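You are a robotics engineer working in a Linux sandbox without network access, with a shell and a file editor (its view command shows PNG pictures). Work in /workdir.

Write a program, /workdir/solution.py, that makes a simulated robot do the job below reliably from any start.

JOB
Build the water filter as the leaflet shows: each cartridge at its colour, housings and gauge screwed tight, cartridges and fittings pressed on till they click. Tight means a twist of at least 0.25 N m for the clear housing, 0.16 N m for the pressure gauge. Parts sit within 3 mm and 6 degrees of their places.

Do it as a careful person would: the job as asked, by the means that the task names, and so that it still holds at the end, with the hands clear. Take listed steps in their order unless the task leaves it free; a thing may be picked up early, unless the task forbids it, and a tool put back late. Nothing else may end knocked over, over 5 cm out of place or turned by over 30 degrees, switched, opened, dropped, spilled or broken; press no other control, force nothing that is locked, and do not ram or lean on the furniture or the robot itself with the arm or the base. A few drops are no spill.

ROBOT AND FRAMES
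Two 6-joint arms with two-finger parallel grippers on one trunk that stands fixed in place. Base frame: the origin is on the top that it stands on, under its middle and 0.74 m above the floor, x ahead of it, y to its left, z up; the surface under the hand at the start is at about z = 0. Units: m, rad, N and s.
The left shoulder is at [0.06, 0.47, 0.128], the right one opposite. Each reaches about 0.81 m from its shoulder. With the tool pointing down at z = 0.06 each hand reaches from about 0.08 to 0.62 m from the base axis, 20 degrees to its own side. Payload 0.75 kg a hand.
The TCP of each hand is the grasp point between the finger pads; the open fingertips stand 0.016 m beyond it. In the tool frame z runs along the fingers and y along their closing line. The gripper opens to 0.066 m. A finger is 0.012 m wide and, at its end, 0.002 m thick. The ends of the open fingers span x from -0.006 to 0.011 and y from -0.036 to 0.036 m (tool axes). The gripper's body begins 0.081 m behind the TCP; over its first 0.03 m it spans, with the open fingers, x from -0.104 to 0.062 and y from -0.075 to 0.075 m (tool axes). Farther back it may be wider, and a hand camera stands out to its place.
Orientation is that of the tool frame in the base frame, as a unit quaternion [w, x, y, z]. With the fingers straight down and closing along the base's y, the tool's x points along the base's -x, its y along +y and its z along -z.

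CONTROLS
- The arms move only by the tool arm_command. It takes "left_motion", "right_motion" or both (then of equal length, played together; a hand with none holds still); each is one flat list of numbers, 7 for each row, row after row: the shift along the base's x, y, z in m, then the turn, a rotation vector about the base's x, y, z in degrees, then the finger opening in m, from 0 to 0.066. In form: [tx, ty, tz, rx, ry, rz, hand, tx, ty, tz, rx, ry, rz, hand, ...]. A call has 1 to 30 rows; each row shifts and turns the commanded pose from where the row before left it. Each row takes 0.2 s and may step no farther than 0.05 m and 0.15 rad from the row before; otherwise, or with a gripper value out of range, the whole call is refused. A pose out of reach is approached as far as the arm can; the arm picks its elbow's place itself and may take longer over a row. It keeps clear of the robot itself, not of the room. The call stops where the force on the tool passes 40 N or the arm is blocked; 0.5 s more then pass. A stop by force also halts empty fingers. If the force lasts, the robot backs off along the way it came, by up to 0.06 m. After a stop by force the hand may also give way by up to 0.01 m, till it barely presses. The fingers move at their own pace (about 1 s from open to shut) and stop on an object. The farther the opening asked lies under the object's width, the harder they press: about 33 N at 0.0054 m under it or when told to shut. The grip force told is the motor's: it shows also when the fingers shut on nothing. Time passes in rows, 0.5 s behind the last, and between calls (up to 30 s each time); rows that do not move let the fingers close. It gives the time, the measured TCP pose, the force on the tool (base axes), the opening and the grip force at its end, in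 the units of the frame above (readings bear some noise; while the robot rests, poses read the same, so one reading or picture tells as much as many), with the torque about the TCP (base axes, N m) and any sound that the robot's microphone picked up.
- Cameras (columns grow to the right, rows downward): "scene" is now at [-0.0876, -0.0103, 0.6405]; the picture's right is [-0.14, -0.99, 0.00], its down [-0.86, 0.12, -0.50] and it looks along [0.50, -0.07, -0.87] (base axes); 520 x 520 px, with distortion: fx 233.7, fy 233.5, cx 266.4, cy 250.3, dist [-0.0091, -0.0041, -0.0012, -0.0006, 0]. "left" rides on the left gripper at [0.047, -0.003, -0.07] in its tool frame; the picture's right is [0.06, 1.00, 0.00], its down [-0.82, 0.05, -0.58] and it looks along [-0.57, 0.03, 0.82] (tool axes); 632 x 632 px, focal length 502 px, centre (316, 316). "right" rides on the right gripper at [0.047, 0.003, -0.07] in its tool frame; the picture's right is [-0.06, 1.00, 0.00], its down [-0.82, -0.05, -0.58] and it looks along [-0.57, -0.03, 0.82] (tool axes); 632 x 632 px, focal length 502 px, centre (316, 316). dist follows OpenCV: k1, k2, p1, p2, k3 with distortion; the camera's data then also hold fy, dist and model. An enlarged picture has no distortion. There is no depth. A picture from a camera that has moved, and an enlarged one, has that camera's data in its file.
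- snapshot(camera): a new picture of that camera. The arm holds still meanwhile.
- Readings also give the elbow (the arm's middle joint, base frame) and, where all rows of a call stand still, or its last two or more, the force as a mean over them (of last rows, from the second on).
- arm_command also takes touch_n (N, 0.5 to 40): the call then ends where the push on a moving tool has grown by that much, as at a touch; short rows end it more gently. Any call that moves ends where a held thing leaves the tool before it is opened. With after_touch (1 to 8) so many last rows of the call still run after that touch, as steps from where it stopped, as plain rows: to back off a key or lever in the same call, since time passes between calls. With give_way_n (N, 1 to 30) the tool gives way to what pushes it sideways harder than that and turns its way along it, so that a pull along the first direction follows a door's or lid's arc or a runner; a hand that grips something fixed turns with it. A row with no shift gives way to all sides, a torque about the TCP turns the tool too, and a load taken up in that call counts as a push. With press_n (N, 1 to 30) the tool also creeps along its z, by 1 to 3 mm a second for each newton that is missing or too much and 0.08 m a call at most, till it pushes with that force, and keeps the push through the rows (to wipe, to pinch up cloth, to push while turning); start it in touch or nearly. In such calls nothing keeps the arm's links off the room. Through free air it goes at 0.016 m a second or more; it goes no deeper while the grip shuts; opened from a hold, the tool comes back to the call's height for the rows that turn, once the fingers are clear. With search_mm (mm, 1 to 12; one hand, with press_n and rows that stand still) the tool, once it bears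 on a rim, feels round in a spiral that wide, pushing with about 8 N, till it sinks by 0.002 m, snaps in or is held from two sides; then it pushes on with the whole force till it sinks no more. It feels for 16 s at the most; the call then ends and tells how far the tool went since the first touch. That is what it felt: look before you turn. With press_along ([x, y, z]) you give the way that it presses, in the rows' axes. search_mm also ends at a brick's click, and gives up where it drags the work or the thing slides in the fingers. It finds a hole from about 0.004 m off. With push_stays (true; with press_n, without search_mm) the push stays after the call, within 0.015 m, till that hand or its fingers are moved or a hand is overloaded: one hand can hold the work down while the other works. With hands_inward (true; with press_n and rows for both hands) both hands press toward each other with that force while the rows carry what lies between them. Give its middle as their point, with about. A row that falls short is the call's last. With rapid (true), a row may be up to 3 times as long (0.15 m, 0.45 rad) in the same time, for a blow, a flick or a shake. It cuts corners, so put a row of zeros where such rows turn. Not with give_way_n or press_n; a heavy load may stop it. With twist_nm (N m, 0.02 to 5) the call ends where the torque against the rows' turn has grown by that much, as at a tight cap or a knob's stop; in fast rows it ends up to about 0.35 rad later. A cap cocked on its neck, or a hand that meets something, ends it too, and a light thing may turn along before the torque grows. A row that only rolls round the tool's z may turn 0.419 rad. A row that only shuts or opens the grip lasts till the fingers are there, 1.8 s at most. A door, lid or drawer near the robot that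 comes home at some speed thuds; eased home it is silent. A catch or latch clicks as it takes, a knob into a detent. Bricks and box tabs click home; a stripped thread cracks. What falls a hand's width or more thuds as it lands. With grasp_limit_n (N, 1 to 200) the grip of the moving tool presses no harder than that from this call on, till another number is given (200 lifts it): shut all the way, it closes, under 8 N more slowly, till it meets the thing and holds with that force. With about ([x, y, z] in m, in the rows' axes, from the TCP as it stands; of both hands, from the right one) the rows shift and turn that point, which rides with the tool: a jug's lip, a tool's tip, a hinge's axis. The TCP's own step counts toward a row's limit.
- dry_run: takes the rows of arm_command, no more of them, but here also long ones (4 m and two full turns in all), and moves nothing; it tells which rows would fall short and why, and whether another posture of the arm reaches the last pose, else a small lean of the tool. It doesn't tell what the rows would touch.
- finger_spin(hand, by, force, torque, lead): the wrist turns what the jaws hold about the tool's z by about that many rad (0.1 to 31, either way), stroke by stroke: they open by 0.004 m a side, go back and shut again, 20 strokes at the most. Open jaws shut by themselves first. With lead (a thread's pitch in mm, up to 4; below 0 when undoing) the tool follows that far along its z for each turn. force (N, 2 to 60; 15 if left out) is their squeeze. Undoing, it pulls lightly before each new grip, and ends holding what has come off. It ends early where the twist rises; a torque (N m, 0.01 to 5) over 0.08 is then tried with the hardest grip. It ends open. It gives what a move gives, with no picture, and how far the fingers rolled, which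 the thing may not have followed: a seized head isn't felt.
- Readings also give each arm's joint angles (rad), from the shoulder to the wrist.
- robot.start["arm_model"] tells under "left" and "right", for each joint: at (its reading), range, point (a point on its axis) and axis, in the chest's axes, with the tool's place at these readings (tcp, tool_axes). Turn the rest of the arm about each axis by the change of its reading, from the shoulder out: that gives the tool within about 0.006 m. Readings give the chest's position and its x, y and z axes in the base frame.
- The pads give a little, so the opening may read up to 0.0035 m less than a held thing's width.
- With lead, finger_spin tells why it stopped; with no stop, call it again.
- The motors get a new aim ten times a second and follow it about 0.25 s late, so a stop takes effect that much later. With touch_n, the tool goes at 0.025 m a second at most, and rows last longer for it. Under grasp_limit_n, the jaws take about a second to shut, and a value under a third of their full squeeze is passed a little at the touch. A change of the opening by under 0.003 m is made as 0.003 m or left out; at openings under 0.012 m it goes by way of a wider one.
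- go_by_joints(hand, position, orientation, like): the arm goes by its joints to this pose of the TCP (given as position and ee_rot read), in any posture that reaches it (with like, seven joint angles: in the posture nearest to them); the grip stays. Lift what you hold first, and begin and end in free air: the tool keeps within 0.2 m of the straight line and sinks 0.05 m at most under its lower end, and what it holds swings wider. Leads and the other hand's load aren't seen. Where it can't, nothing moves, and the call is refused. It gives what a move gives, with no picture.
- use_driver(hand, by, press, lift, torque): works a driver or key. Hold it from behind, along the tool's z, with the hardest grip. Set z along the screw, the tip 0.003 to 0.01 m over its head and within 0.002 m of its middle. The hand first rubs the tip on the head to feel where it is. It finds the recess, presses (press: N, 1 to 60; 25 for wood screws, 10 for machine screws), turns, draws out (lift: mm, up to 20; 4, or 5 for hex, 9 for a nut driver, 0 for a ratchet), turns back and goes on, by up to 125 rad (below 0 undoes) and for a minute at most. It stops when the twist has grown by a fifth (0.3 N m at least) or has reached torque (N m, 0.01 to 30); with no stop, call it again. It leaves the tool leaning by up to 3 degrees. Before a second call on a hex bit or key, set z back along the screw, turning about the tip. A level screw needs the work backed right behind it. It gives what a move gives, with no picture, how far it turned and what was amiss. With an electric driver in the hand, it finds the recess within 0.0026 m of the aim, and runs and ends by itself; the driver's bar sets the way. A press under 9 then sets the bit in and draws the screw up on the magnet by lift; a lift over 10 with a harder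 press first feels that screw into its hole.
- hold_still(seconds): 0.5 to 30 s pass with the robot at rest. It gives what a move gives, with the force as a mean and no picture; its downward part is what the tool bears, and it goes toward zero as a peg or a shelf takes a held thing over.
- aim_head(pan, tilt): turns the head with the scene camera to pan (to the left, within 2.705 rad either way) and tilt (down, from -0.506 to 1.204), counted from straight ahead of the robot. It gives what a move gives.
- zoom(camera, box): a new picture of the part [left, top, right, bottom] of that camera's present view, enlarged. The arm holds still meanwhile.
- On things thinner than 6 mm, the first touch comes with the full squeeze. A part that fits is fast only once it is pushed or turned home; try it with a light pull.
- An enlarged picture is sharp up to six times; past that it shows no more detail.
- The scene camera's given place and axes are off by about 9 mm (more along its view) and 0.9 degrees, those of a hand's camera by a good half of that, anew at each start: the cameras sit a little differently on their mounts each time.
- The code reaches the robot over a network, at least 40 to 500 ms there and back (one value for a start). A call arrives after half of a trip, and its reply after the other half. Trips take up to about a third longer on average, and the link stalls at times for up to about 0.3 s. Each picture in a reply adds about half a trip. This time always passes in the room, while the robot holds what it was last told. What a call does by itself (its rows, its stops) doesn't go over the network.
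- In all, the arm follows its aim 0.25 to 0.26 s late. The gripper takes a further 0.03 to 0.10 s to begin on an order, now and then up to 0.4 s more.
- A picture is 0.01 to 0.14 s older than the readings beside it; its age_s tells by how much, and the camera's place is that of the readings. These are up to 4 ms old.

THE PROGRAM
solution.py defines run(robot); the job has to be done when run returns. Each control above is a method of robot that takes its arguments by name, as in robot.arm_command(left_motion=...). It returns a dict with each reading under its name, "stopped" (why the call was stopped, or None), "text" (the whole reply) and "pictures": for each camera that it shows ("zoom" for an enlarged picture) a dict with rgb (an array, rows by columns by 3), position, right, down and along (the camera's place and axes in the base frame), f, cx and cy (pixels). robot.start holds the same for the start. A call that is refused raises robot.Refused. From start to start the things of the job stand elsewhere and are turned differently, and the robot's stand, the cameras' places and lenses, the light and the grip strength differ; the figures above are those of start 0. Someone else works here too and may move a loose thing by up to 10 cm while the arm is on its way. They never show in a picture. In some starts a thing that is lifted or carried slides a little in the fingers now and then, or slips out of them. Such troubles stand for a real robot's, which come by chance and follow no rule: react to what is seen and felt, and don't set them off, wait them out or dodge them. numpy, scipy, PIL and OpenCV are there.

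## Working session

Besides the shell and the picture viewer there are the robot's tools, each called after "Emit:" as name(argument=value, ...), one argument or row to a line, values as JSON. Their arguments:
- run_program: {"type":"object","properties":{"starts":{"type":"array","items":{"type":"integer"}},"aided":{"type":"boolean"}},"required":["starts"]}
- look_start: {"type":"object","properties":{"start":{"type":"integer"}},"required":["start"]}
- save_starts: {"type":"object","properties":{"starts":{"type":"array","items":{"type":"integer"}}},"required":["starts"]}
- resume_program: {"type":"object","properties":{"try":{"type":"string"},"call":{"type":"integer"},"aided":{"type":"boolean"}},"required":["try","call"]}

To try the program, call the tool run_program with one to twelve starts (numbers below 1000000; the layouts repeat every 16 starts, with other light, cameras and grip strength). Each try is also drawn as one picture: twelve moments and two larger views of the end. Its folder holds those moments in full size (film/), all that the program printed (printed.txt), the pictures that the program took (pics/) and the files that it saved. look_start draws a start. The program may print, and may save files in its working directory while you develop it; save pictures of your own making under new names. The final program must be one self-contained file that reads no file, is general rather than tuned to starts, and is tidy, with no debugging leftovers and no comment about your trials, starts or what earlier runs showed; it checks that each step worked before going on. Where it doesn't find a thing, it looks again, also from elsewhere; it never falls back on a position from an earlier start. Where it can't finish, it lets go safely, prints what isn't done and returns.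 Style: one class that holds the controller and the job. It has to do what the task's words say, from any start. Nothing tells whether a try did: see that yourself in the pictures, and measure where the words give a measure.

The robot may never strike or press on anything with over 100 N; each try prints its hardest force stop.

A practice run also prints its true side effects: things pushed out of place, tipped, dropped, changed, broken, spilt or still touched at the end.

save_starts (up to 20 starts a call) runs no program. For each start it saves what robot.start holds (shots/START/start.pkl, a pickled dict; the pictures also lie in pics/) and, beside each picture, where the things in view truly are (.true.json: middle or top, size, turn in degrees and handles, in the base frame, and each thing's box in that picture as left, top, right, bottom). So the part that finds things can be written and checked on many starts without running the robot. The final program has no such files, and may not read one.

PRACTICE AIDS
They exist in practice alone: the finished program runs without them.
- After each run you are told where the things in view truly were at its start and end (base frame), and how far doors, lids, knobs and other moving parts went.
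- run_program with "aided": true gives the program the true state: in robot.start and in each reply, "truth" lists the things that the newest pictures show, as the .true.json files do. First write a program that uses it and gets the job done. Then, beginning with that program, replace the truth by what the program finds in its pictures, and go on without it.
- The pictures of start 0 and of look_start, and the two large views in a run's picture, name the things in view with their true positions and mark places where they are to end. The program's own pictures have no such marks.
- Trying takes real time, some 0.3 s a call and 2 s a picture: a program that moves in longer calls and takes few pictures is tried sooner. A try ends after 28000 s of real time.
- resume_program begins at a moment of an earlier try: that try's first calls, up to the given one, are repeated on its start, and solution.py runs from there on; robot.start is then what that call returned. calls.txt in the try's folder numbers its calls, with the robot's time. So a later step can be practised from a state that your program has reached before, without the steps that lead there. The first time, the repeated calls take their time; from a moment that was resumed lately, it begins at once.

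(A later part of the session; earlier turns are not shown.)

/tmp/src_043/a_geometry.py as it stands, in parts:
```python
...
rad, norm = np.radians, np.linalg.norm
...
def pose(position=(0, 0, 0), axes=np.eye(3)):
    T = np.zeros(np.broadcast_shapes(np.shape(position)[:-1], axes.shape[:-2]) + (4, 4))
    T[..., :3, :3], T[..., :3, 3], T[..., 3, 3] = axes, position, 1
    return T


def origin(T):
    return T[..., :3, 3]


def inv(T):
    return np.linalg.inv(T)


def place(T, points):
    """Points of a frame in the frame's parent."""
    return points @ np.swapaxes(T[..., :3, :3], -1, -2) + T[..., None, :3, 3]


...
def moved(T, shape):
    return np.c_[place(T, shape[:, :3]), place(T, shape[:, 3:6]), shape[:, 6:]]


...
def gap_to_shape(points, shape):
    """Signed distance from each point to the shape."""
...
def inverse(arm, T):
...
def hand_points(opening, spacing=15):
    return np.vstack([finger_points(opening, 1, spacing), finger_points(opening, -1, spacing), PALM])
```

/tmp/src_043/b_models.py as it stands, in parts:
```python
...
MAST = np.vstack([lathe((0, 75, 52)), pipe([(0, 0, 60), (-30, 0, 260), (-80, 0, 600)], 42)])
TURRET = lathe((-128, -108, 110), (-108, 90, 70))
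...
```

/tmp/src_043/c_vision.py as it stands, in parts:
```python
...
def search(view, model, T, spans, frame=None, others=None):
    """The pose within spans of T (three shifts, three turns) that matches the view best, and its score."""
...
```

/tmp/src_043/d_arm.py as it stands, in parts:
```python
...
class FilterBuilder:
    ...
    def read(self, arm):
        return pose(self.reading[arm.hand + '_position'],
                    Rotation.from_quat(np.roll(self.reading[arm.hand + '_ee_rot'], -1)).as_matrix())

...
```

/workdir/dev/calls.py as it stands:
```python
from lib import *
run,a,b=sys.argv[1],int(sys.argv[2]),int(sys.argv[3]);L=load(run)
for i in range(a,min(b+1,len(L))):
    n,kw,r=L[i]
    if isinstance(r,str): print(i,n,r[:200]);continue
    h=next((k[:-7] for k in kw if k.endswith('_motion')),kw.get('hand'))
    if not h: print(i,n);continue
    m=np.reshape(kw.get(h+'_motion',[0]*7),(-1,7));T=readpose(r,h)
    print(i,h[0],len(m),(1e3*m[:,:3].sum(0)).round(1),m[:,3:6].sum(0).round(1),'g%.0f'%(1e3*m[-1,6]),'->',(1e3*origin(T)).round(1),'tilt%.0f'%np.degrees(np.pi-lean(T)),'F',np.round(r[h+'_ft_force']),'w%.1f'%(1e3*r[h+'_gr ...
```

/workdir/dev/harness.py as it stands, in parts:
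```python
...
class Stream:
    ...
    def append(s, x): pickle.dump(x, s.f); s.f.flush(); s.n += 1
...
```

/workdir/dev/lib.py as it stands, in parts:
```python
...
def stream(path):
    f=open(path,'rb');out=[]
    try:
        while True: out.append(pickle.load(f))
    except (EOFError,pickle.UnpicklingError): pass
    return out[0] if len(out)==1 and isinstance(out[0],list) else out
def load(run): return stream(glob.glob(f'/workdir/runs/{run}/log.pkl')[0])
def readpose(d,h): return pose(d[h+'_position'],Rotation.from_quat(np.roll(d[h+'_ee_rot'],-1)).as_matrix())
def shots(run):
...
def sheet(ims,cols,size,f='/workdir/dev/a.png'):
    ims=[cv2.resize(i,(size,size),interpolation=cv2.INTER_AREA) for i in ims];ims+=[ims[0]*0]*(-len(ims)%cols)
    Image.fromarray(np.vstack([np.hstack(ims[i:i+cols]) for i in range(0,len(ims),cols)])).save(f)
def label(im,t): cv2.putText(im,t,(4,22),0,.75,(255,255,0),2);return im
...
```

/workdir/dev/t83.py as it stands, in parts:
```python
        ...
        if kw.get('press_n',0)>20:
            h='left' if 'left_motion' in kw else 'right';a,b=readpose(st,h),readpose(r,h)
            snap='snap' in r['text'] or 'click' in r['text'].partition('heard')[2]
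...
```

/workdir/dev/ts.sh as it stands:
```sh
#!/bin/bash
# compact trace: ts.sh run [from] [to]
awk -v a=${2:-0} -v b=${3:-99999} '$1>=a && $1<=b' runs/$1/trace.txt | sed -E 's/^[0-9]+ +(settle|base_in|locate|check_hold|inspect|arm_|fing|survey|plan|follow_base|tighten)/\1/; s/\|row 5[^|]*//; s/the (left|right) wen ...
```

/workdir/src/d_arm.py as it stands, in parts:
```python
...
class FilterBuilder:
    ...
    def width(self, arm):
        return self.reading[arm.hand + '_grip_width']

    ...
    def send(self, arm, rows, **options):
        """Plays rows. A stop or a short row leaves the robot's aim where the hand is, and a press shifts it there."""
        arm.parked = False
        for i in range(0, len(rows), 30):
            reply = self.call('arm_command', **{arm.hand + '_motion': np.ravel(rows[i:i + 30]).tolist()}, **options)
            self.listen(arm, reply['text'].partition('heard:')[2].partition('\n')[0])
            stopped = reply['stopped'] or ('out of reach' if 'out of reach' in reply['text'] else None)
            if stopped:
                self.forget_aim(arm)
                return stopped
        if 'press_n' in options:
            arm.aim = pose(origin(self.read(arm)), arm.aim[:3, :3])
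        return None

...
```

View /workdir/dev/a.png

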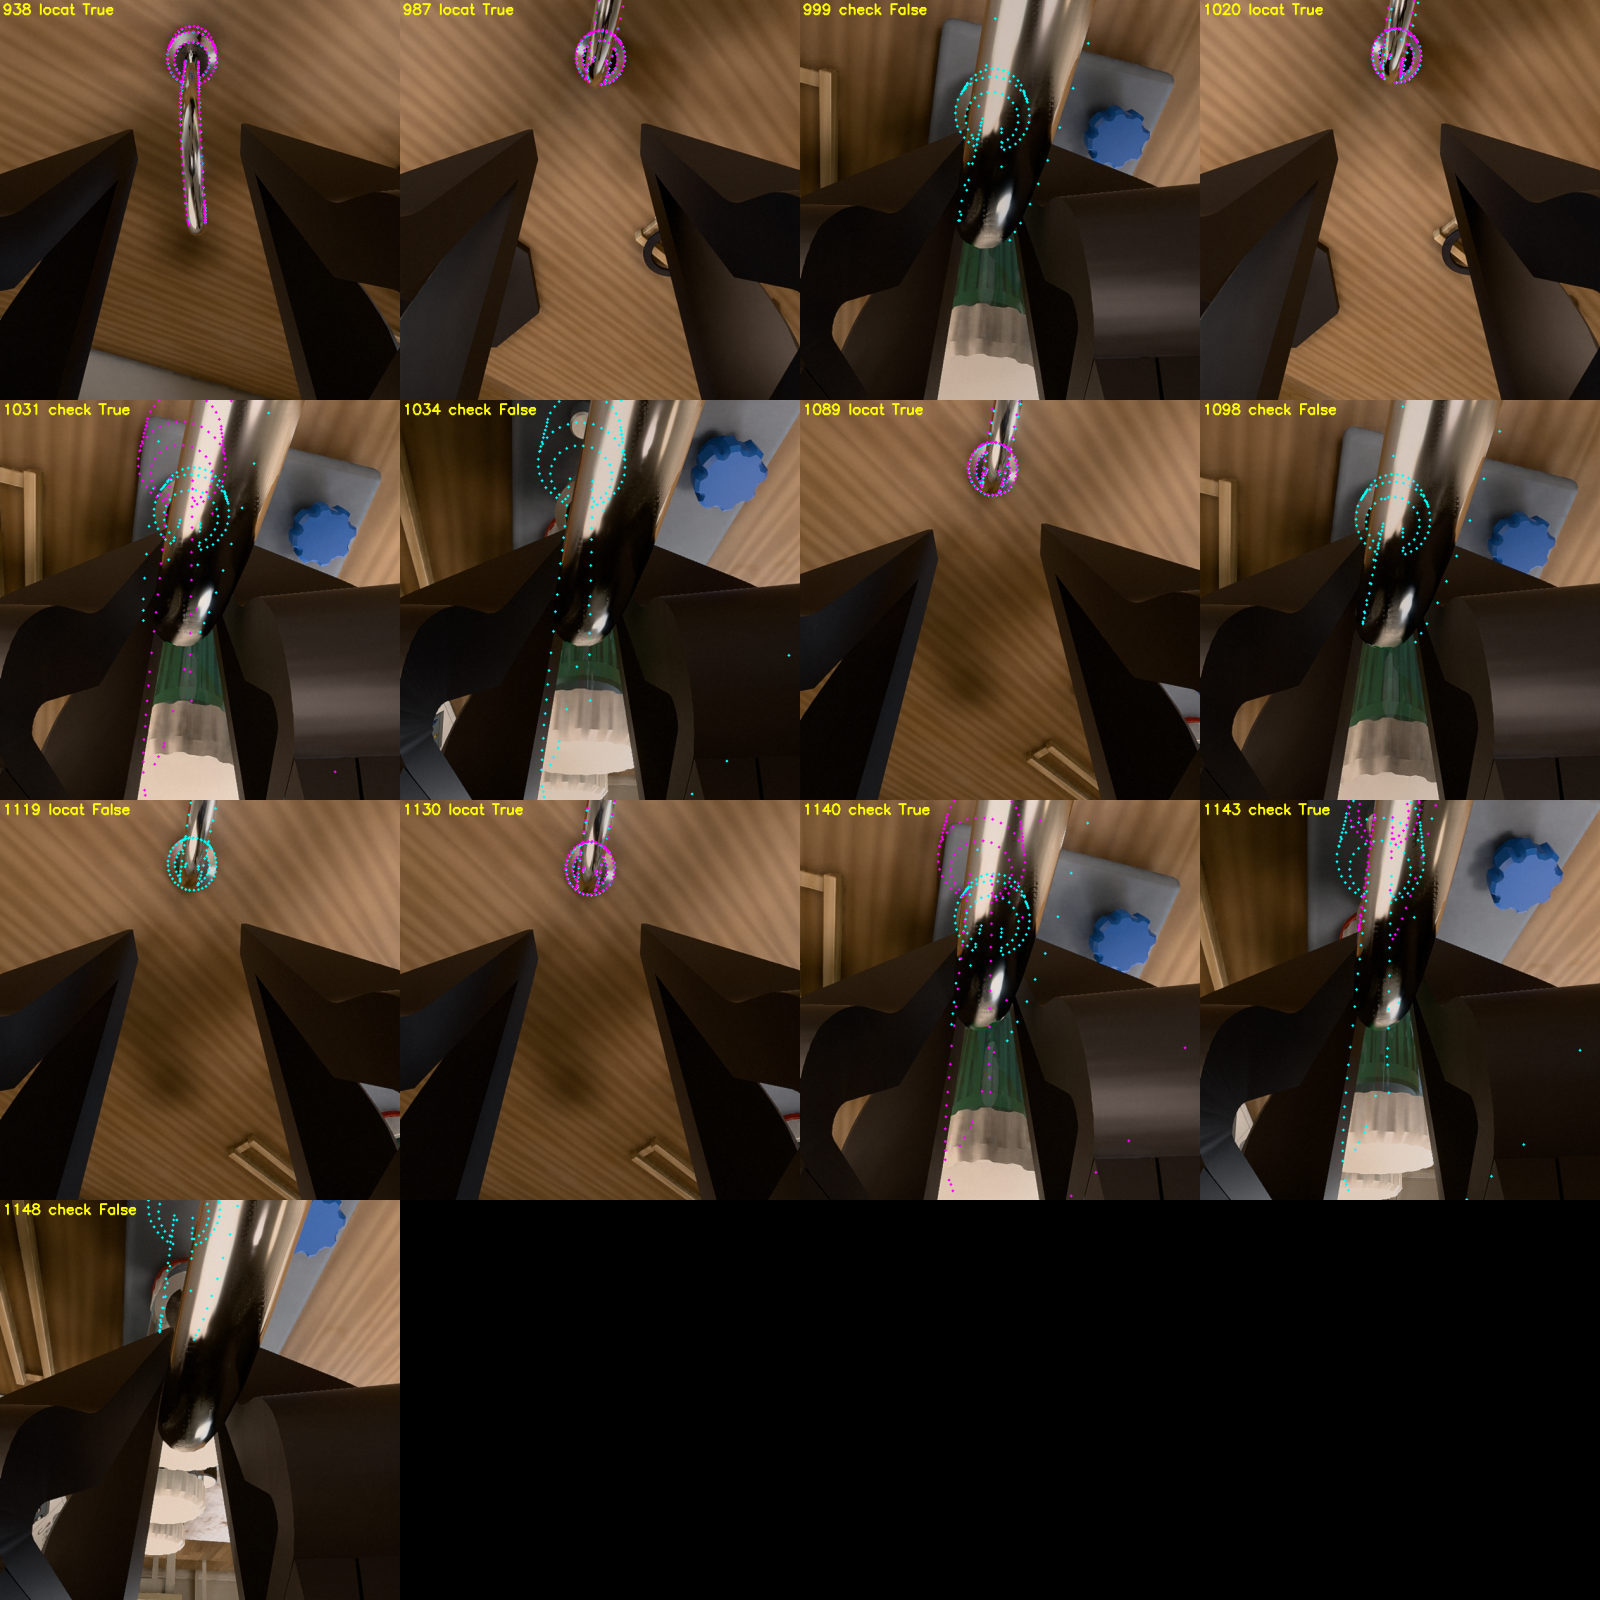

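```bash
cd /workdir; grep -n "examine\|==" runs/043_start207/trace.txt | cut -c1-140 | head -50; echo; grep -n "black" runs/043_start198/trace.txt | cut -c1-150 | head -40
```

```text
4:85   examine [0.54 0.12] elbow []
5:88   examine [0.14 0.33] elbow ['elbow at[136.1 329.8 18.4] lean0']
6:92   examine [ 0.48 -0.33]  ['spout at[390.1 -440.8 69.8] lean0']
8:93 == gauge t246 cpu90
10:99   examine [0.52 0.11] spout []
11:103   examine [ 0.38 -0.45]  ['spout at[390.7 -440.6 68.8] lean0']
22:127 == gauge t335 cpu141
32:183 == knob t447 cpu143
45:217 == wheel t498 cpu147
47:224   examine [0.52 0.11] spout []
48:228   examine [ 0.38 -0.45]  ['spout at[390.4 -440.3 68.8] lean0']
59:251 == elbow t593 cpu239
61:258   examine [0.52 0.11] spout []
62:262   examine [ 0.38 -0.45]  ['spout at[390.7 -440.3 68.9] lean0']
76:292 == ring t712 cpu333
78:299   examine [0.52 0.11] spout []
79:303   examine [ 0.38 -0.45]  ['spout at[390.7 -440.4 68.9] lean0']
90:326 == ring t809 cpu403
96:338 == ring t835 cpu406
108:365 == ring t879 cpu412
120:389 == white cartridge t918 cpu417
132:418 == white cartridge t964 cpu425
138:432 == black cartridge t992 cpu428
140:439   examine [0.52 0.11] spout []
141:442   examine [0.51 0.09] spout []
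142:446   examine [ 0.38 -0.45]  ['spout at[390.6 -440.4 68.8] lean0']
155:480 == black cartridge t1124 cpu492
160:494 == black cartridge t1152 cpu497
165:507 == black cartridge t1181 cpu500
170:520 == black cartridge t1208 cpu505
175:532 == black cartridge t1236 cpu508
180:545 == black cartridge t1263 cpu511
186:558 == green cartridge t1290 cpu514
188:565   examine [0.52 0.11] spout []
189:568   examine [0.51 0.1 ] spout []
190:572   examine [ 0.38 -0.45]  ['spout at[390.7 -440.5 68.6] lean0']
197:593 == green cartridge t1428 cpu611
199:600   examine [0.52 0.11] spout []
200:603   examine [0.51 0.1 ] spout []
201:607   examine [ 0.38 -0.45]  ['spout at[390.4 -440.5 69.0] lean0']
213:633 == housing t1559 cpu691
226:670 == housing t1622 cpu700
234:708 == housing t1716 cpu705
247:746 == housing t1780 cpu714
255:783 == housing t1870 cpu719
257:790   examine [0.52 0.11] spout []
258:793   examine [0.5  0.09] spout []
259:797   examine [ 0.38 -0.45]  ['spout at[390.5 -440.6 68.9] lean0']
266:816 == housing t2007 cpu825
268:823   examine [0.52 0.11] spout []

135:417 == black cartridge t870 cpu127
138:421   plan left black cartridge at [0.08  0.332] tilt0 c0.0 seat
145:429 == black cartridge t891 cpu130
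148:434   plan left black cartridge at [0.078 0.333] tilt16 c1.4 seat
155:441 == black cartridge t912 cpu133
158:446   plan left black cartridge at [0.079 0.332] tilt16 c2.5 seat
165:454 == black cartridge t938 cpu136
168:459   plan left black cartridge at [0.077 0.331] tilt16 c3.4 seat
175:468 == black cartridge t966 cpu139
178:474   plan left black cartridge at [0.079 0.331] tilt16 c4.1 seat
185:481 == black cartridge t996 cpu147
188:486   plan left black cartridge at [0.078 0.332] tilt16 c5.7 seat
195:493 == black cartridge t1022 cpu154
198:498   plan left black cartridge at [0.079 0.332] tilt16 c7.1 seat
205:506 == black cartridge t1052 cpu161
208:511   plan left black cartridge at [0.077 0.331] tilt16 c7.5 seat
```

```bash
cd /workdir; a=$(grep "== ring" runs/043_start209/trace.txt | head -1 | cut -d' ' -f1); b=$(grep "== white" runs/043_start209/trace.txt | head -1 | cut -d' ' -f1); dev/ts.sh 043_start209 $a $b; a=$(grep "== spout" runs/043_start209/trace.txt | head -1 | cut -d' ' -f1); dev/ts.sh 043_start209 $a
```

```text
B[-0.6 4.3 0.0] q0.74 inspect rel[-0.4 0.3 1.0] at[348.8 166.6 51.9] L0 yaw0.3 q0.43 
260 == ring t561 F[-0.6 1.5 0.0] q0.74 plan left ring at [0.475 0.067] tilt0 c3.3 loc at[474.3 53.7 16.3] L0 q0.84 s[0.2 -1.3 4.2] 271 SETBACK the ring is not in the fingers 
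275 == ring t592 F[-0.6 1.5 0.0] q0.74 282 examine [0.46 0.07] ring ['ring at[465.5 57.1 16.2] L0'] plan left ring at [0.46 0.069] tilt0 c3.2 loc at[464.5 56.2 16.2] L0 q0.84 s[-1.2 0.8 -0.4] hold at[332.4 2.6 87.6] L0 w0.0058 q0.94 B[-0.2 1.0 0.1] q0.82 s[-0.3 0.4 1.0] s[0.1 -0.1 1.6] B[-0.3 0.9 0.1] q0.81 inspect rel[-0.3 0.1 0.2] at[334.1 1.6 36.5] L0 q0.81 
307 == ring t647 F[-0.7 1.5 0.0] q0.76 plan right ring at [ 0.51 -0.07] tilt16 c4.1 loc at[503.7 -80.0 16.0] L0 q0.85 loc at[503.9 -80.4 16.1] L0 q0.86 s[1.0 1.1 -0.8] hold at[334.4 86.0 95.7] L1 w0.0061 q0.91 B[-1.5 2.4 -0.3] q0.80 s[-0.0 -0.2 -0.6] s[0.1 0.4 2.1] B[-0.8 2.8 -1.3] q0.76 inspect rel[-0.4 -0.6 0.3] at[333.9 82.9 36.6] L0 q0.76 
337 == ring t700 F[-0.8 1.5 0.0] q0.77 plan right ring at [ 0.49 -0.002] tilt16 c4.2 loc at[483.8 -11.0 16.0] L0 q0.87 loc at[483.7 -10.9 16.1] L0 q0.84 s[0.5 0.3 -0.5] hold at[334.5 -79.8 99.6] L1 w0.0058 q0.75 B[-0.9 2.2 0.0] q0.89 s[-0.1 -0.0 0.3] s[0.7 1.1 3.2] B[-0.9 2.1 -0.5] q0.76 inspect rel[1.6 1.1 12.7] at[336.7 -78.4 48.8] L22 q0.76 
365 == ring t748 F[-0.8 1.5 0.0] q0.77 s[-0.6 0.1 0.2] s[4.2 1.4 14.0] B[-9.5 -6.3 -0.2] q0.80 B[-9.7 -5.9 0.8] q0.79 inspect rel[-9.8 -4.3 12.1] at[322.9 -85.3 48.0] L28 q0.79 
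380 == ring t784 F[-8.9 -6.1 0.0] q0.76 s[-0.2 0.3 0.7] s[-3.7 0.5 13.4] B[-8.5 -5.7 -0.0] q0.72 B[-7.7 -5.7 0.1] q0.79 inspect rel[10.4 -2.0 13.1] at[334.2 -91.7 49.0] L26 q0.79 
396 == ring t818 F[-8.2 -5.8 0.0] q0.76 s[-1.0 -0.2 -0.6] s[-1.3 0.4 1.5] B[-8.7 -5.6 0.1] q0.75 B[-8.6 -5.1 0.4] q0.85 411 SETBACK the ring is not on its 
411 == ring t854 F[-8.2 -5.8 0.0] q0.76 B[-8.4 -5.0 -0.0] q0.71 418 examine [ 0.32 -0.08] [] 422 examine [0.47 0.06] [] 426 examine [ 0.26 -0.03] [] B[-8.2 -5.4 0.2] q0.72 429 examine [ 0.32 -0.1 ] [] 432 examine [ 0.26 -0.03] [] 436 examine [0.3 0.05] [] 440 examine [ 0.27 -0.43] [] 443 examine [ 0.28 -0.3 ] [] 446 examine [ 0.53 -0.24] [] 450 examine [0.45 0.3 ] [] 453 examine [0.2 0.14] [] 456 examine [0.25 0.36] [] 460 examine [ 0.51 -0.43] [] 463 examine [ 0.12 -0.42] [] 466 examine [ 0.12 -0.14] [] 470 examine [0.12 0.14] [] 473 examine [0.12 0.42] [] 477 examine [ 0.3 -0.42] [] 480 examine [ 0.3 -0.14] [] 484 examine [0.3 0.14] [] 487 examine [0.3 0.42] [] 491 examine [ 0.48 -0.42] [] 494 examine [ 0.48 -0.14] [] 498 examine [0.48 0.14] [] 503 examine [0.48 0.42] [] survey missing ['ring'] q-0.24 504 SETBACK no loose ring is in sight 
504 == ring t1053 F[-8.2 -5.8 0.0] q0.76 B[-7.6 -6.0 -0.1] q0.65 510 examine [ 0.32 -0.08] ['ring at[338.9 -91.1 50.4] L41 seat'] s[-1.3 2.0 2.1] s[24.4 -6.9 30.3] the force on the tool passed its limit at 41 N (the readings are from after 517 SETBACK the right arm stopped: stopped in the force on the tool passed its limit at 41 N (the readings are from after the stop) 
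517 == ring t1090 F[-8.2 -5.8 0.0] q0.77 s[-0.5 1.1 2.2] s[21.2 -8.4 30.4] B[-8.9 -6.0 -0.7] q0.55 inspect rel[6.2 -0.2 17.0] at[331.2 -89.4 52.9] L28 q0.55 
530 == ring t1119 F[-9.1 -6.0 0.0] q0.76 s[-0.7 0.5 -0.4] s[2.7 -2.4 13.5] B[-8.7 -5.6 -0.2] q0.65 inspect rel[0.4 -0.0 0.1] at[322.5 -88.7 36.4] L0 q0.65 
543 == white cartridge t1153 
B[-9.1 -5.0 -0.3] q0.72 inspect rel[-0.1 -0.2 0.9] at[321.7 -89.4 103.9] L0 q0.57 
901 == spout t1939 F[-8.6 -5.9 0.0] q0.71 plan right spout at [ 0.427 -0.369] tilt0 c1.5 loc at[452.6 -369.7 70.6] L0 q0.72 s[-0.6 0.3 0.2] hold at[335.5 -186.5 125.9] L1 w0.0080 q0.46 B[-7.8 -4.9 0.2] q0.57 s[-0.4 0.8 0.9] hold at[337.8 -183.8 117.4] L1 w0.0080 q0.47 went[0.0009, 0.0024, -0.0015] hold at[338.3 -181.7 117.9] L2 w0.0080 q0.46 hold at[333.2 -187.5 134.5] L0 w0.0080 q0.40 B[-8.1 -4.8 0.5] q0.59 s[0.1 -0.3 0.5] hold at[336.6 -186.8 117.3] L1 w0.0080 q0.47 went[0.0046, -0.0086, -0.0007] hold at[340.7 -194.8 115.8] L4 w0.0080 q0.52 hold at[333.7 -190.2 131.2] L0 w0.0080 q0.38 B[-8.0 -5.0 0.3] q0.58 s[0.6 -0.4 -0.3] hold at[336.3 -187.3 117.6] L1 w0.0080 q0.48 went[0.0056, -0.0119, -0.0011] hold at[341.0 -198.7 115.1] L5 w0.0080 q0.46 963 SETBACK the spout does not go onto its s[1.4 -0.2 1.1] 
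972 == spout t2120 F[-8.6 -5.9 0.0] q0.71 979 examine [ 0.44 -0.35] spout ['spout at[451.1 -364.1 70.3] L0'] plan right spout at [ 0.428 -0.368] tilt0 c1.5 loc at[451.3 -364.3 70.8] L0 q0.73 s[-0.8 1.1 0.0] hold at[334.8 -186.8 126.2] L1 w0.0080 q0.46 B[-8.0 -5.2 0.3] q0.58 s[-0.1 -0.1 -0.7] hold at[335.9 -187.3 117.1] L1 w0.0080 q0.47 went[-0.0012, -0.001, -0.0118]|it sank and bears again, or is held from two sides hold at[334.2 -187.9 106.2] L2 w0.0080 q0.48 B[-7.9 -5.2 0.4] q0.58 inspect rel[0.0 -0.2 0.4] at[332.5 -190.6 103.5] L0 yaw-1.8 q0.61 
1013 == spout t2215 F[-8.6 -5.9 0.0] q0.71 loc at[333.4 -189.9 104.1] L0 q0.60 s[-0.7 -0.2 0.1] snap B[-7.8 -5.0 0.7] q0.57 inspect rel[0.1 -0.6 0.0] at[332.7 -190.7 103.1] L0 yaw-0.7 q0.61 
```

```bash
cd /workdir; for r in runs/041_* runs/043_*; do echo -n "${r#runs/} "; grep "==" $r/trace.txt | sed -E 's/.*== (.*) t[0-9]+.*/\1/' | sort | uniq -c | awk '{printf "%s%s:%s ", substr($2,1,3), "", $1}'; echo -n " | spirals(sp): "; awk '/== spout/{f=1} f' $r/trace.txt | grep -c "went"; done; cd dev; python calls.py 043_start198 421 430 | cut -c1-200;  python - <<'E'
from lib import *
L=load('043_start198')
for i in range(422,430):
    n,kw,r=L[i]
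    if not isinstance(r,str) and 'out of reach' in r['text']:
        print(i,[l for l in r['text'].split('\n') if 'reach' in l][0][:400], np.degrees(r['left_joint angles']).round(0))
E
```

```text
041_start162 bla:2 elb:1 gau:2 gre:2 hou:9 kno:5 rin:7 spo:1 whe:1 whi:2  | spirals(sp): 2
041_start163 bla:2 elb:1 gau:2 gre:3 hou:7 kno:6 rin:4 spo:1 whe:1 whi:2  | spirals(sp): 0
041_start164 bla:2 elb:1 gau:2 gre:2 hou:7 kno:3 rin:5 spo:1 whe:1 whi:2  | spirals(sp): 2
041_start165 bla:1 elb:1 gau:2 gre:3 hou:6 kno:3 rin:3 spo:1 whe:1 whi:1  | spirals(sp): 0
041_start167 bla:14 elb:2 gau:2 gre:4 hou:6 kno:3 rin:5 spo:2 whe:1 whi:2  | spirals(sp): 0
041_start168 bla:1 elb:2 gau:2 gre:2 hou:10 kno:9 rin:5 spo:1 whe:1 whi:1  | spirals(sp): 0
041_start169 bla:1 elb:2 gau:2 gre:3 hou:7 kno:3 rin:5 spo:2 whe:1 whi:2  | spirals(sp): 1
041_start170 bla:1 elb:3 gau:2 gre:2 hou:6 kno:2 rin:6 spo:1 whe:1 whi:2  | spirals(sp): 0
043_start198 bla:8 elb:1 gau:2 gre:2 hou:6 kno:1 rin:4 spo:1 whe:2 whi:2  | spirals(sp): 0
043_start203 bla:2 elb:1 gau:2 gre:2 hou:7 kno:1 rin:5 spo:1 whe:2 whi:2  | spirals(sp): 1
043_start204 bla:2 elb:1 gau:2 gre:3 hou:7 kno:1 rin:5 spo:14 whe:1 whi:2  | spirals(sp): 0
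043_start205 bla:2 elb:3 gau:2 gre:2 hou:7 kno:1 rin:5 spo:2 whe:1 whi:2  | spirals(sp): 1
043_start206 bla:1 elb:1 gau:2 gre:2 hou:8 kno:1 rin:4 spo:2 whe:1 whi:2  | spirals(sp): 0
043_start207 bla:7 elb:1 gau:2 gre:2 hou:7 kno:1 rin:4 spo:1 whe:1 whi:2  | spirals(sp): 0
043_start208 bla:2 elb:1 gau:2 gre:2 hou:7 kno:3 rin:6 spo:1 whe:1 whi:2  | spirals(sp): 0
043_start209 bla:1 elb:1 gau:2 gre:2 hou:7 kno:1 rin:11 spo:3 whe:1 whi:1  | spirals(sp): 4
421 zoom
422 l 14 [-154.8 -155.4  -92.7] [  3.3   0.3 -43.1] g60 -> [ 95.  341.9 190.2] tilt3 F [-0.  0.  2.] w60.3  
423 l 5 [ -0.4  -2.2 -62.4] [-0.3  0.4  0.2] g60 -> [ 94.6 340.4 127.7] tilt2 F [ 0. -1.  2.] w60.3  
424 l 2 [0. 0. 0.] [0. 0. 0.] g60 -> [ 94.6 340.5 127.5] tilt2 F [0. 0. 1.] w60.3  
425 snapshot
426 l 5 [ -1.8   1.2 -54.8] [0.1 0.4 0.7] g60 -> [ 93.  339.6  90.9] tilt3 F [0. 0. 1.] w60.3  
427 l 3 [ -0.1   1.3 -19.8] [ 0.7 -0.1 -0.7] g60 -> [ 93.  339.7  90.7] tilt3 F [-0.  1.  2.] w60.3  
428 l 3 [ -0.1   1.2 -19.6] [ 0.7 -0.1 -0.7] g60 -> [ 93.  339.8  90.5] tilt3 F [-0. -1.  1.] w60.3  
429 l 3 [ -0.1   1.1 -19.4] [ 0.7 -0.1 -0.7] g60 -> [ 92.9 339.9  90.4] tilt3 F [ 0. -1.  2.] w60.3  
430 l 6 [-0.2  0.5 93. ] [-0.8 -0.2 -0.2] g60 -> [ 92.4 342.1 177.5] tilt3 F [ 0. -1. -1.] w60.3  
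426 left hand out of reach, approached as far as the arm can: row 3 (row 3: the arm would meet the robot's body; short by 0.009 m and 0.0 rad) [ 74. -38.   0. 149.   1.  71.  33.]
427 left hand out of reach, approached as far as the arm can: row 1 (row 1: the arm would meet the robot's body; short by 0.012 m and 0.017 rad) [ 74. -38.   0. 149.   1.  70.  33.]
428 left hand out of reach, approached as far as the arm can: row 1 (row 1: the arm would meet the robot's body; short by 0.012 m and 0.017 rad) [ 74. -38.   0. 149.   1.  70.  33.]
429 left hand out of reach, approached as far as the arm can: row 1 (row 1: the arm would meet the robot's body; short by 0.012 m and 0.017 rad) [ 74. -38.   0. 149.   1.  70.  33.]
```

```bash
cd /workdir/dev; cat > t94.py <<'E'
from lib import *
import os
out=[]
for p in sorted(glob.glob('/workdir/runs/04[0-3]_*/log.pkl')+glob.glob('/workdir/runs/03[3-9]_*/log.pkl')):
    run=p.split('/')[-2]
    if 'out of reach' not in open(p.replace('log.pkl','trace.txt')).read(): continue
    last=None
    for i,(n,kw,r) in enumerate(stream(p)):
        if isinstance(r,str) or n!='arm_command' or 'out of reach' not in r['text']: continue
        h='left' if 'left_motion' in kw else 'right';T=readpose(r,h);side=1 if h=='right' else -1
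        why=re.search(r'\(row \d+: ([^;)]*)',r['text']).group(1)
        if last is not None and norm(origin(T-last))<.004: continue
        last=T;st=pose([.06,-.47*side,.128]);P=place(T,hand_points(r[h+'_grip_width']))
        g=gap_to_shape(P,moved(st,TURRET));k=g.argmin()
        q=np.degrees(inverse(SimpleNamespace(side=side,stand=st),T)).round()
        print(run[1:3],run[9:],i,h[0],why[-22:],(1e3*origin(T)).round(),q,'gap %.0f'%(1e3*g.min()),(1e3*place(inv(T),P[k])[0]).round(),'mast %.0f'%(1e3*gap_to_shape(P,MAST).min()))
E
python t94.py | cut -c1-190 | tail -50; cd ..; dev/ts.sh 043_start198 506 545 | cut -c1-600
```

```text
35 100 10 l  (1 is at the shoulder [307. 167. 303.] [ 46.  20.  49.  11. 125.  33.] gap 299 [10. 36. 16.] mast 296
35 103 53 r  (1 is at the shoulder [ 362. -164.  353.] [  55.   27.   28.  -25.  126. -101.] gap 342 [-21.  56. -30.] mast 254
35 104 53 r  (1 is at the shoulder [ 358. -202.  356.] [ 42.  20.  37.  -0. 126. -67.] gap 318 [ 9. 36. 16.] mast 323
35 105 10 l  (1 is at the shoulder [313. 168. 302.] [ 45.  21.  48.  12. 125.  34.] gap 302 [10. 36. 16.] mast 303
35 106 10 l  (1 is at the shoulder [378. 208. 356.] [ 39.  19.  37.   0. 122. -97.] gap 328 [-16. -49. -14.] mast 324
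35 107 10 l  (1 is at the shoulder [355. 178. 350.] [ 44.  23.  33.   1. 126. -72.] gap 329 [ 16. -49. -14.] mast 306
35 108 10 l  (1 is at the shoulder [314. 144. 354.] [ 52.  22.  33.   0. 126. -36.] gap 336 [ 14. -42.   1.] mast 273
35 110 10 l  (1 is at the shoulder [372. 208. 354.] [  40.   21.   36.    0.  125. -101.] gap 324 [-16. -49. -14.] mast 320
35 96 10 l  (1 is at the shoulder [421. 194. 323.] [  38.   30.   26.   -0.  123. -104.] gap 352 [-21. -56. -30.] mast 352
35 97 10 l  (1 is at the shoulder [360. 202. 355.] [ 42.  20.  36.   0. 126. -99.] gap 320 [ -5. -36.  16.] mast 307
35 98 11 l  (1 is at the shoulder [413. 183. 322.] [  39.   30.   27.   -0.  122. -132.] gap 354 [-110.  -30.  -95.] mast 340
37 115 740 r the arm is stretched [322. -15. 277.] [ 59.  42.  15.   2. 115. 159.] gap 357 [-110.  -30.  -95.] mast 241
37 125 1084 l the arm is stretched [335.  -4. 148.] [ 60.  55.  17.  -2. 113. 159.] gap 374 [-110.   30.  -95.] mast 238
40 146 408 r  meet the robot's body [ 57.  20. 128.] [90. 18. 87.  1. 61.  8.] gap 335 [ 62. -12. -95.] mast -32
40 146 1225 r  meet the robot's body [-58. -91. 291.] [115.  11.  65. -17. 108. 109.] gap 289 [-21. -56. -29.] mast -19
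40 147 519 l  meet the robot's body [162. 349.  63.] [ 61. -26. 150. -10.  62. -52.] gap 16 [ 22. -76. -75.] mast 217
40 147 545 l  meet the robot's body [158. 352.  52.] [ 68. -19. 148. -15.  64. 146.] gap 23 [-4. 27. 16.] mast 249
40 147 604 l  meet the robot's body [171. 367.  70.] [ 38. -27. 148.   4.  66.  42.] gap 26 [ 22.  76. -75.] mast 288
40 148 493 l  meet the robot's body [209. 470.  65.] [  -4.  -26.  149.    3.   65. -134.] gap 23 [-110.  -30.  -95.] mast 372
40 148 496 l  meet the robot's body [206. 469.  60.] [  -3.  -25.  149.    3.   65. -133.] gap 21 [-22. -76. -75.] mast 369
40 148 505 l  meet the robot's body [208. 472.  44.] [  4. -27. 154.  -4.  57.  30.] gap 21 [ 62.  12. -70.] mast 397
40 148 617 l  meet the robot's body [212. 473.  50.] [ 10. -22. 150. -10.  61. 147.] gap 14 [-110.   30.  -95.] mast 383
41 163 739 l the arm is stretched [347.  -1. 141.] [  59.   53.   22.   -1.  109. -105.] gap 407 [-22. -76. -75.] mast 217
41 168 914 r  (1 is at the shoulder [ 376. -104.  301.] [ 49.  39.  15.   2. 124. 155.] gap 346 [-110.  -30.  -95.] mast 315
43 198 426 l  meet the robot's body [ 93. 340.  91.] [ 74. -38. 150.   1.  71.  33.] gap 13 [ 62.  12. -70.] mast 234
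43 198 438 l  meet the robot's body [ 84. 331.  92.] [ 94. -25. 144. -10.  77. -34.] gap 24 [ 26. -58. -45.] mast 158
43 198 451 l  meet the robot's body [ 86. 334.  93.] [ 94. -26. 144. -10.  78. 146.] gap 13 [-110.   30.  -95.] mast 219
43 198 465 l  meet the robot's body [ 96. 336.  85.] [  57.  -26.  146.   13.   75. -139.] gap 13 [-22. -76. -75.] mast 234
43 198 478 l  meet the robot's body [ 99. 335.  84.] [ 57. -26. 146.  12.  74.  40.] gap 15 [ 22.  76. -75.] mast 235
43 198 490 l  meet the robot's body [ 83. 331.  94.] [ 95. -26. 144. -10.  78. -34.] gap 24 [ 26. -58. -45.] mast 159
43 198 503 l  meet the robot's body [ 86. 334.  95.] [ 94. -27. 144. -10.  78. 146.] gap 13 [-110.   30.  -95.] mast 220
left hand out of reach, approached as far as the arm can: row 1 (row 1: the arm would meet the 506 SETBACK the left arm stopped: out of reach 
506 == black cartridge t1052 F[-0.6 0.7 0.0] q0.83 plan left black cartridge at [0.077 0.331] tilt16 c7.5 loc at[88.3 334.9 44.5] L0 q0.71 s[-0.2 0.7 -0.4] hold at[284.4 2.6 115.8] L1 w0.0345 q0.89 B[0.4 0.1 0.7] q0.90 s[0.3 -0.5 -0.0] hold at[285.1 0.4 111.5] L1 w0.0345 q0.85 went[-0.0005, 0.0008, -0.0087]|it sank and bears again, or is held from two sides hold at[284.9 0.9 102.9] L1 w0.0345 q0.86 snap B[0.2 0.5 -0.1] q0.90 inspect rel[0.0 -0.9 0.3] at[284.5 -0.2 97.3] L0 q0.62 
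539 == green cartridge t1122 F[-0.5 0.7 0.0] q0.83 plan left green cartridge at [0.385 0.152] tilt16 c1.0 
```

```bash
cd /workdir/dev; cat > t95.py <<'E'
from lib import *
D=[]
for p in [f'/workdir/runs/{r}/log.pkl' for r in ('043_start198','040_start147','040_start148','043_start209','043_start205','041_start167','041_start168','041_start169')]:
    run=p.split('/')[-2]
    for i,(n,kw,r) in enumerate(stream(p)):
        if isinstance(r,str) or n!='arm_command': continue
        h='left' if 'left_motion' in kw else 'right';T=readpose(r,h);side=1 if h=='right' else -1
        st=pose([.06,-.47*side,.128]);T=inv(st)@T
        if norm(origin(T)[:2])<.2 and T[2,3]<.05: D.append((run,i,side,T,r[h+'_grip_width'],"robot's body" in r['text']))
pickle.dump(D,open('guard.pkl','wb'))
E
python t95.py; cat > t96.py <<'E'
from lib import *
D=pickle.load(open('guard.pkl','rb'));last=None
for run,i,side,T,w,bad in D:
    P=place(T,hand_points(w));g=gap_to_shape(P,TURRET).min()
    if g>.035 or (last is not None and norm(origin(T-last[0]))<.006 and bad==last[1]): continue
    last=T,bad
    A=place(T,np.outer([0,-.05,-.1,-.15,-.2],Z));q=np.degrees(inverse(SimpleNamespace(side=side,stand=np.eye(4)),T))
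    print('BAD' if bad else '   ',run[-3:],i,'gap%3.0f'%(1e3*g),'r',(1e3*norm(A[:,:2],axis=1)).round().astype(int),'z%4.0f'%(1e3*T[2,3]+128),q.round().astype(int),'w%.0f'%(w*1e3))
E
python t96.py | cut -c1-120 | head -70
```

```text
    198 174 gap 28 r [149 149 150 150 151] z 169 [  1 -40 135   1  85   0] w57
    198 175 gap 18 r [148 149 150 152 153] z  77 [  2 -33 150   1  65   0] w57
    198 178 gap 22 r [151 153 154 156 157] z  41 [  1 -27 154   2  54  -1] w57
    198 179 gap 22 r [151 153 155 157 158] z  28 [  2 -24 155   1  50   1] w57
    198 182 gap 24 r [156 156 156 155 155] z  42 [  2 -27 154   1  53   0] w32
    198 183 gap 27 r [159 159 159 159 158] z 101 [  1 -35 146   1  69   1] w32
    198 204 gap 28 r [147 156 165 173 182] z  75 [ 19 -26 146   1  70   2] w54
    198 423 gap 12 r [134 136 138 140 142] z 128 [ 75 -41 144   0  79  33] w60
BAD 198 426 gap 13 r [135 137 139 141 143] z  91 [ 74 -38 150   1  71  33] w60
    198 430 gap 18 r [132 134 136 139 141] z 178 [ 74 -43 135   1  90  33] w60
    198 435 gap 33 r [148 160 172 184 197] z 129 [ 96 -27 137  -9  85 -34] w60
BAD 198 438 gap 24 r [142 153 164 177 190] z  92 [ 94 -25 144 -10  77 -34] w60
    198 442 gap 21 r [138 149 162 174 188] z 149 [ 94 -31 136 -10  91 -36] w60
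    198 448 gap 28 r [144 155 167 180 193] z 129 [ 95 -28 138  -9  86 146] w60
BAD 198 451 gap 13 r [138 149 161 173 186] z  93 [ 94 -26 144 -10  78 146] w60
    198 462 gap 22 r [144 155 166 178 190] z 129 [  56  -29  139   12   86 -139] w60
BAD 198 465 gap 13 r [139 148 159 170 182] z  85 [  57  -26  146   13   75 -139] w60
    198 475 gap 31 r [152 162 172 184 196] z 129 [ 54 -28 138  11  85  40] w60
BAD 198 478 gap 15 r [140 150 160 171 183] z  84 [ 57 -26 146  12  74  40] w60
    198 487 gap 35 r [150 161 173 186 199] z 129 [ 95 -27 137  -9  85 -34] w60
BAD 198 490 gap 24 r [140 152 164 176 189] z  94 [ 95 -26 144 -10  78 -34] w60
    198 494 gap 22 r [138 150 163 176 189] z 121 [ 94 -28 140 -10  85 -35] w60
    198 500 gap 27 r [143 154 166 178 191] z 129 [ 95 -29 138 -10  86 146] w60
BAD 198 503 gap 13 r [138 149 161 173 186] z  95 [ 94 -27 144 -10  78 146] w60
    198 515 gap 35 r [143 158 174 189 205] z  75 [ 70 -20 143   4  74  12] w60
    198 516 gap 32 r [139 155 171 187 202] z  63 [ 71 -18 145   4  72  12] w60
    198 519 gap 28 r [137 152 167 182 197] z  75 [ 71 -21 145   4  75  12] w34
    147 516 gap  9 r [152 155 158 161 165] z  74 [ 63 -30 149 -10  66 -53] w49
BAD 147 519 gap 16 r [158 161 164 167 171] z  63 [ 61 -26 150 -10  62 -52] w49
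    147 528 gap 30 r [159 163 166 171 175] z 165 [ 60 -35 134  -9  86 -55] w49
    147 529 gap 17 r [158 161 165 169 173] z  73 [ 62 -28 148 -10  65 -51] w49
BAD 147 532 gap 17 r [157 160 164 168 173] z  60 [ 61 -26 150 -10  62 -50] w49
    147 536 gap 31 r [155 159 162 167 171] z 178 [ 61 -36 132  -9  89 -53] w49
    147 542 gap 29 r [161 168 176 185 194] z  74 [ 69 -22 145 -15  70 140] w49
BAD 147 545 gap 23 r [154 161 170 180 190] z  52 [ 68 -19 148 -15  64 146] w49
    147 549 gap 32 r [151 159 168 178 189] z 169 [ 68 -32 132 -13  92 140] w49
    147 557 gap 18 r [155 167 182 197 214] z  40 [ 70 -10 146 -17  66 157] w49
    147 558 gap 14 r [153 165 178 194 210] z  29 [ 69  -9 148 -18  63 157] w49
    147 561 gap 25 r [152 163 176 190 206] z  42 [ 69 -13 147 -18  66 155] w22
    147 573 gap 32 r [150 159 171 184 198] z 122 [ 69 -26 139 -16  85 150] w22
    147 574 gap 25 r [150 162 175 191 208] z  64 [ 69 -16 145 -17  72 153] w22
    147 575 gap 24 r [152 163 177 192 208] z  35 [ 69 -11 148 -18  65 156] w22
    147 577 gap 23 r [152 163 176 190 206] z  28 [ 69 -10 149 -19  62 156] w22
    147 579 gap 17 r [153 165 178 193 208] z  42 [ 70 -12 147 -17  66 156] w49
    147 580 gap 30 r [162 175 189 204 221] z  76 [ 72 -15 142 -16  75 155] w49
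BAD 147 604 gap 26 r [151 156 162 167 173] z  70 [ 38 -27 148   4  66  42] w49
    147 608 gap 25 r [150 155 160 166 171] z  99 [ 38 -31 145   4  73  43] w49
    147 614 gap 33 r [156 173 192 211 230] z  71 [  27  -13  140   10   76 -150] w49
    147 787 gap 21 r [171 157 144 130 117] z 167 [ 36 -48 141  -4  72  12] w66
    147 790 gap 33 r [188 175 163 151 138] z 111 [ 35 -40 148  -3  58  11] w66
    148 465 gap 15 r [178 187 196 206 215] z  74 [ 32 -18 141  -7  68 165] w48
    148 468 gap  8 r [171 180 189 198 208] z  36 [ 32 -14 146  -7  59 165] w48
    148 469 gap  8 r [170 179 188 198 208] z  25 [ 31 -12 147  -7  56 165] w48
    148 474 gap  7 r [172 180 188 197 205] z  41 [ 31 -15 146  -7  59 165] w24
    148 489 gap 30 r [148 154 159 165 170] z 165 [  -3  -36  134    0   88 -136] w49
    148 490 gap 10 r [147 154 161 168 174] z  74 [  -4  -27  148    2   68 -139] w49
BAD 148 493 gap 23 r [149 155 162 168 175] z  65 [  -4  -26  149    3   65 -134] w49
    148 497 gap 26 r [148 155 162 169 177] z 149 [  -3  -34  136    2   86 -131] w49
    148 502 gap 32 r [153 155 158 161 164] z  72 [  5 -30 149  -4  64  44] w49
BAD 148 505 gap 21 r [148 150 153 156 158] z  44 [  4 -27 154  -4  57  30] w49
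    148 509 gap 19 r [145 148 151 154 157] z  71 [  4 -32 150  -4  65  29] w49
    148 518 gap 22 r [155 163 172 181 190] z  32 [  9 -17 150  -7  58 -17] w49
    148 519 gap 16 r [153 162 170 179 189] z  19 [  9 -14 151  -7  54 -16] w49
    148 524 gap 29 r [156 163 170 177 185] z  33 [  8 -18 151  -7  56 -18] w20
    148 545 gap 27 r [153 156 160 163 166] z 105 [  9 -33 144  -5  73 -19] w20
    148 546 gap 29 r [154 159 164 169 174] z  41 [  6 -23 152  -5  57 -20] w20
    148 547 gap 23 r [155 159 164 169 174] z  17 [  7 -18 154  -6  50 -19] w20
    148 549 gap 16 r [150 156 161 167 173] z  18 [  9 -18 154  -4  51 -19] w45
    148 550 gap 21 r [158 162 166 170 174] z  28 [  5 -20 153  -6  52 -22] w49
    148 551 gap 34 r [156 161 166 171 176] z  70 [  7 -27 148  -5  65 -20] w49
```

```bash
cd /workdir/dev; python calls.py 043_start209 355 412 | cut -c1-130 | grep -v zoom; cat > t97.py <<'E'
from ev import *
ims=[]
for s in shots('043_start209'):
    if s.h!='scene' and 350<s.i<545 and not 421<s.i<505: ims.append(label(s.pic['rgb'].copy(),str(s.i)))
sheet(ims,4,360)
E
python t97.py
```

```text
355 r 10 [-146.7  -65.3   -0.8] [ 0.4 -1.1 14.3] g0 -> [ 352.9 -103.9  113.5] tilt16 F [ 3.  4. -0.] w5.8  
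356 r 2 [0. 0. 0.] [0 0 0] g0 -> [ 352.8 -104.   113.6] tilt16 F [ 3.  4. -0.] w5.8  
357 snapshot
358 r 10 [  0.6   0.2 -41.1] [-1.6  0.4 -0.3] g0 -> [ 353.  -104.2   84.1] tilt16 F [-1. -1.  2.] w5.8  
359 r 5 [ -0.    0.1 -10.6] [-0.6  0.5 -0.2] g0 -> [ 352.9 -104.2   73.7] tilt15 F [0. 0. 1.] w5.8  
360 r 3 [ 0.3 -0.2 -3.9] [ 0.5 -0.5 -0. ] g0 -> [ 353.8 -103.3   72.6] tilt16 F [-3. -3. 12.] w5.8  
361 r 1 [0. 0. 0.] [0. 0. 0.] g20 -> [ 358.5 -106.2   72.6] tilt16 F [-1. -3. 11.] w20.2  
362 r 7 [-2.3 -0.3 27.5] [ 1.3 -0.9  0.3] g20 -> [ 350.4 -107.5   82.6] tilt16 F [ 1.  1. -2.] w20.8  
363 r 4 [-9.3 -6.5 37.4] [0.4 0.2 0.5] g20 -> [ 340.9 -114.3  120.9] tilt16 F [ 0.  0. -3.] w20.8  
364 r 2 [0. 0. 0.] [0. 0. 0.] g20 -> [ 341.  -114.1  121.4] tilt16 F [ 0.  0. -3.] w20.8  
365 snapshot
366 r 16 [-100.4 -387.4  142.3] [ -5.1  13.6 -41.8] g20 -> [ 241.8 -496.9  274.3] tilt5 F [ 1. -0. -2.] w20.8  
368 r 23 [ 105.3  417.1 -151. ] [  1.4  -4.6 132.6] g48 -> [346.7 -83.8 121.7] tilt6 F [-4. -4. -1.] w47.7  
369 r 5 [ -9.5   6.1 -29.8] [-0.8 -1.  -0.1] g48 -> [336.6 -74.9  96.1] tilt5 F [0. 0. 2.] w47.7  
370 r 5 [  1.1  -2.1 -12.7] [-0.2  0.2 -0.7] g48 -> [336.8 -77.3  82.5] tilt5 F [1. 1. 1.] w47.7  
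371 r 10 [-7.2 -4.5  3.6] [ 1.3 -0.9 -0.2] g48 -> [336.2 -80.8  76.3] tilt4 F [10. 11. -1.] w46.4  
372 r 9 [ -5.3  -3.2 -27.6] [-1.9  1.5  0.6] g48 -> [335.5 -82.1  73.2] tilt4 F [ 5.  4. 15.] w46.7  
373 r 3 [-2.9  0.5  3.7] [-1.   1.   0.7] g48 -> [335.  -82.2  72.9] tilt4 F [8. 8. 8.] w45.4  
374 r 4 [-2.9 -0.  56.9] [ 0.8 -0.2  0.5] g48 -> [319.7 -87.7 104. ] tilt7 F [ 0.  0. -2.] w47.7  
375 r 2 [0. 0. 0.] [0. 0. 0.] g48 -> [319.8 -87.5 104.5] tilt7 F [ 0.  0. -2.] w47.7  
376 snapshot
377 r 4 [-1.  -1.6 30.5] [-0.1  0.1  0.3] g66 -> [318.5 -88.1 133.4] tilt7 F [ 0.  0. -2.] w65.6  
378 r 13 [-33.2 -56.6 110.3] [-20.3   0.1 -77.6] g66 -> [ 288.2 -140.   248. ] tilt15 F [ 0.  0. -1.] w65.6  
379 r 2 [0. 0. 0.] [0. 0. 0.] g66 -> [ 288.2 -140.   248.4] tilt15 F [ 1.  1. -3.] w65.6  
380 snapshot
381 r 14 [ -47.6 -356.8   14.1] [  6.8 -11.7 -56.4] g66 -> [ 240.  -499.   276.5] tilt5 F [2. 0. 2.] w65.6  
383 r 22 [  70.9  399.7 -149.6] [  1.   -1.5 103.4] g48 -> [ 308.4 -102.1  121. ] tilt5 F [-3. -3. -1.] w47.7  
384 r 4 [ -7.6   2.9 -27. ] [-0.8 -0.3 -0.1] g48 -> [301.8 -96.5  99.1] tilt5 F [ 1. -0.  1.] w47.7  
385 r 5 [  0.7  -0.5 -12.4] [-0.2 -0.1 -0.6] g48 -> [302.5 -97.2  86.9] tilt4 F [0. 1. 2.] w47.7  
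386 r 3 [-0.6  0.1 -3.6] [ 0.3 -0.  -0.1] g48 -> [302.  -97.   83.6] tilt5 F [1. 0. 1.] w47.7  
387 r 12 [21.3  7.9 -5.1] [ 0.4 -0.1  0.1] g48 -> [315.2 -92.3  73.1] tilt5 F [-5. -6.  0.] w47.0  
388 r 7 [  4.8   0.3 -16.2] [ 0.4 -0.5 -0.1] g48 -> [317.4 -90.1  72.8] tilt5 F [-15. -16.  26.] w44.8  
389 r 3 [4.6 1.  3.9] [-0.  -0.4  1. ] g48 -> [317.5 -89.8  72.8] tilt5 F [-19. -19.  20.] w44.8  
390 r 4 [ 3.7 -0.4 57.4] [ 0.9 -1.   1.2] g48 -> [333.3 -90.7 104.8] tilt4 F [-1. -0. -2.] w47.7  
391 r 2 [0. 0. 0.] [0. 0. 0.] g48 -> [333.4 -90.6 105.3] tilt4 F [-0. -0. -1.] w47.7  
392 snapshot
393 r 4 [-0.2 -0.5 31.6] [ 0.3 -0.2  0.3] g66 -> [334.  -89.7 136.4] tilt4 F [-0. -0. -2.] w65.6  
394 r 7 [ 67.5 -68.5  95.1] [-13.8  -6.   18.3] g66 -> [ 402.  -155.2  244.8] tilt11 F [-3. -4. -2.] w65.6  
395 r 2 [0. 0. 0.] [0. 0. 0.] g66 -> [ 402.3 -155.4  244.9] tilt11 F [-2. -2. -1.] w65.6  
396 snapshot
397 r 26 [-164.8 -345.8   20.1] [  14.9   -3.  -123.7] g66 -> [ 241.9 -502.9  271.4] tilt4 F [ 2. -0.  2.] w65.6  
399 r 17 [ 107.8  402.  -146. ] [ 1.   1.1 73.7] g48 -> [ 346.5 -105.3  119.1] tilt5 F [-2. -3. -1.] w47.7  
400 r 4 [ -6.2   9.5 -22.3] [ 0.2 -0.6  0.3] g48 -> [341.1 -92.1 100.9] tilt5 F [-0.  1.  1.] w47.7  
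401 r 5 [  0.8  -2.3 -13.5] [-0.3  0.1 -0.7] g48 -> [341.2 -93.5  87.3] tilt5 F [0. 1. 2.] w47.7  
402 r 3 [ 0.1 -1.2 -3.6] [-0.1 -0.2  0. ] g48 -> [340.3 -94.9  82.7] tilt5 F [0. 1. 0.] w47.7  
403 r 14 [-19.1   7.1   4.3] [ 1.  -0.5  0. ] g48 -> [323.1 -90.1  76.1] tilt5 F [ 4.  4. -1.] w47.7  
404 r 9 [  0.1  -1.  -27.4] [-1.   0.8 -0.1] g48 -> [322.3 -89.9  60.8] tilt5 F [1. 1. 0.] w47.7  
405 r 7 [ 3.2  1.6 26.6] [ 1.1 -0.8  0.1] g48 -> [321.6 -90.6  71.6] tilt5 F [-0. -0. -2.] w47.7  
406 r 4 [ 0.6 -1.2 47.8] [ 0.8 -0.3  0.6] g48 -> [323.9 -91.3 118.8] tilt5 F [ 0.  0. -2.] w47.7  
407 r 2 [0. 0. 0.] [0. 0. 0.] g48 -> [324.  -91.4 119.4] tilt5 F [ 1.  1. -2.] w47.7  
408 snapshot
409 r 15 [-77.3  39.5 119.3] [-14.2  22.7 -85.3] g66 -> [250.4 -49.8 250.6] tilt18 F [-4. -6. -3.] w65.6  
410 r 2 [0. 0. 0.] [0. 0. 0.] g66 -> [250.4 -49.6 250.7] tilt18 F [-3. -4. -3.] w65.6  
411 snapshot
412 r 18 [  -5.9 -448.8    9.7] [  1.7 -21.5  12.2] g66 -> [ 244.8 -497.   266.3] tilt6 F [ 2. -0.  2.] w65.6  
```

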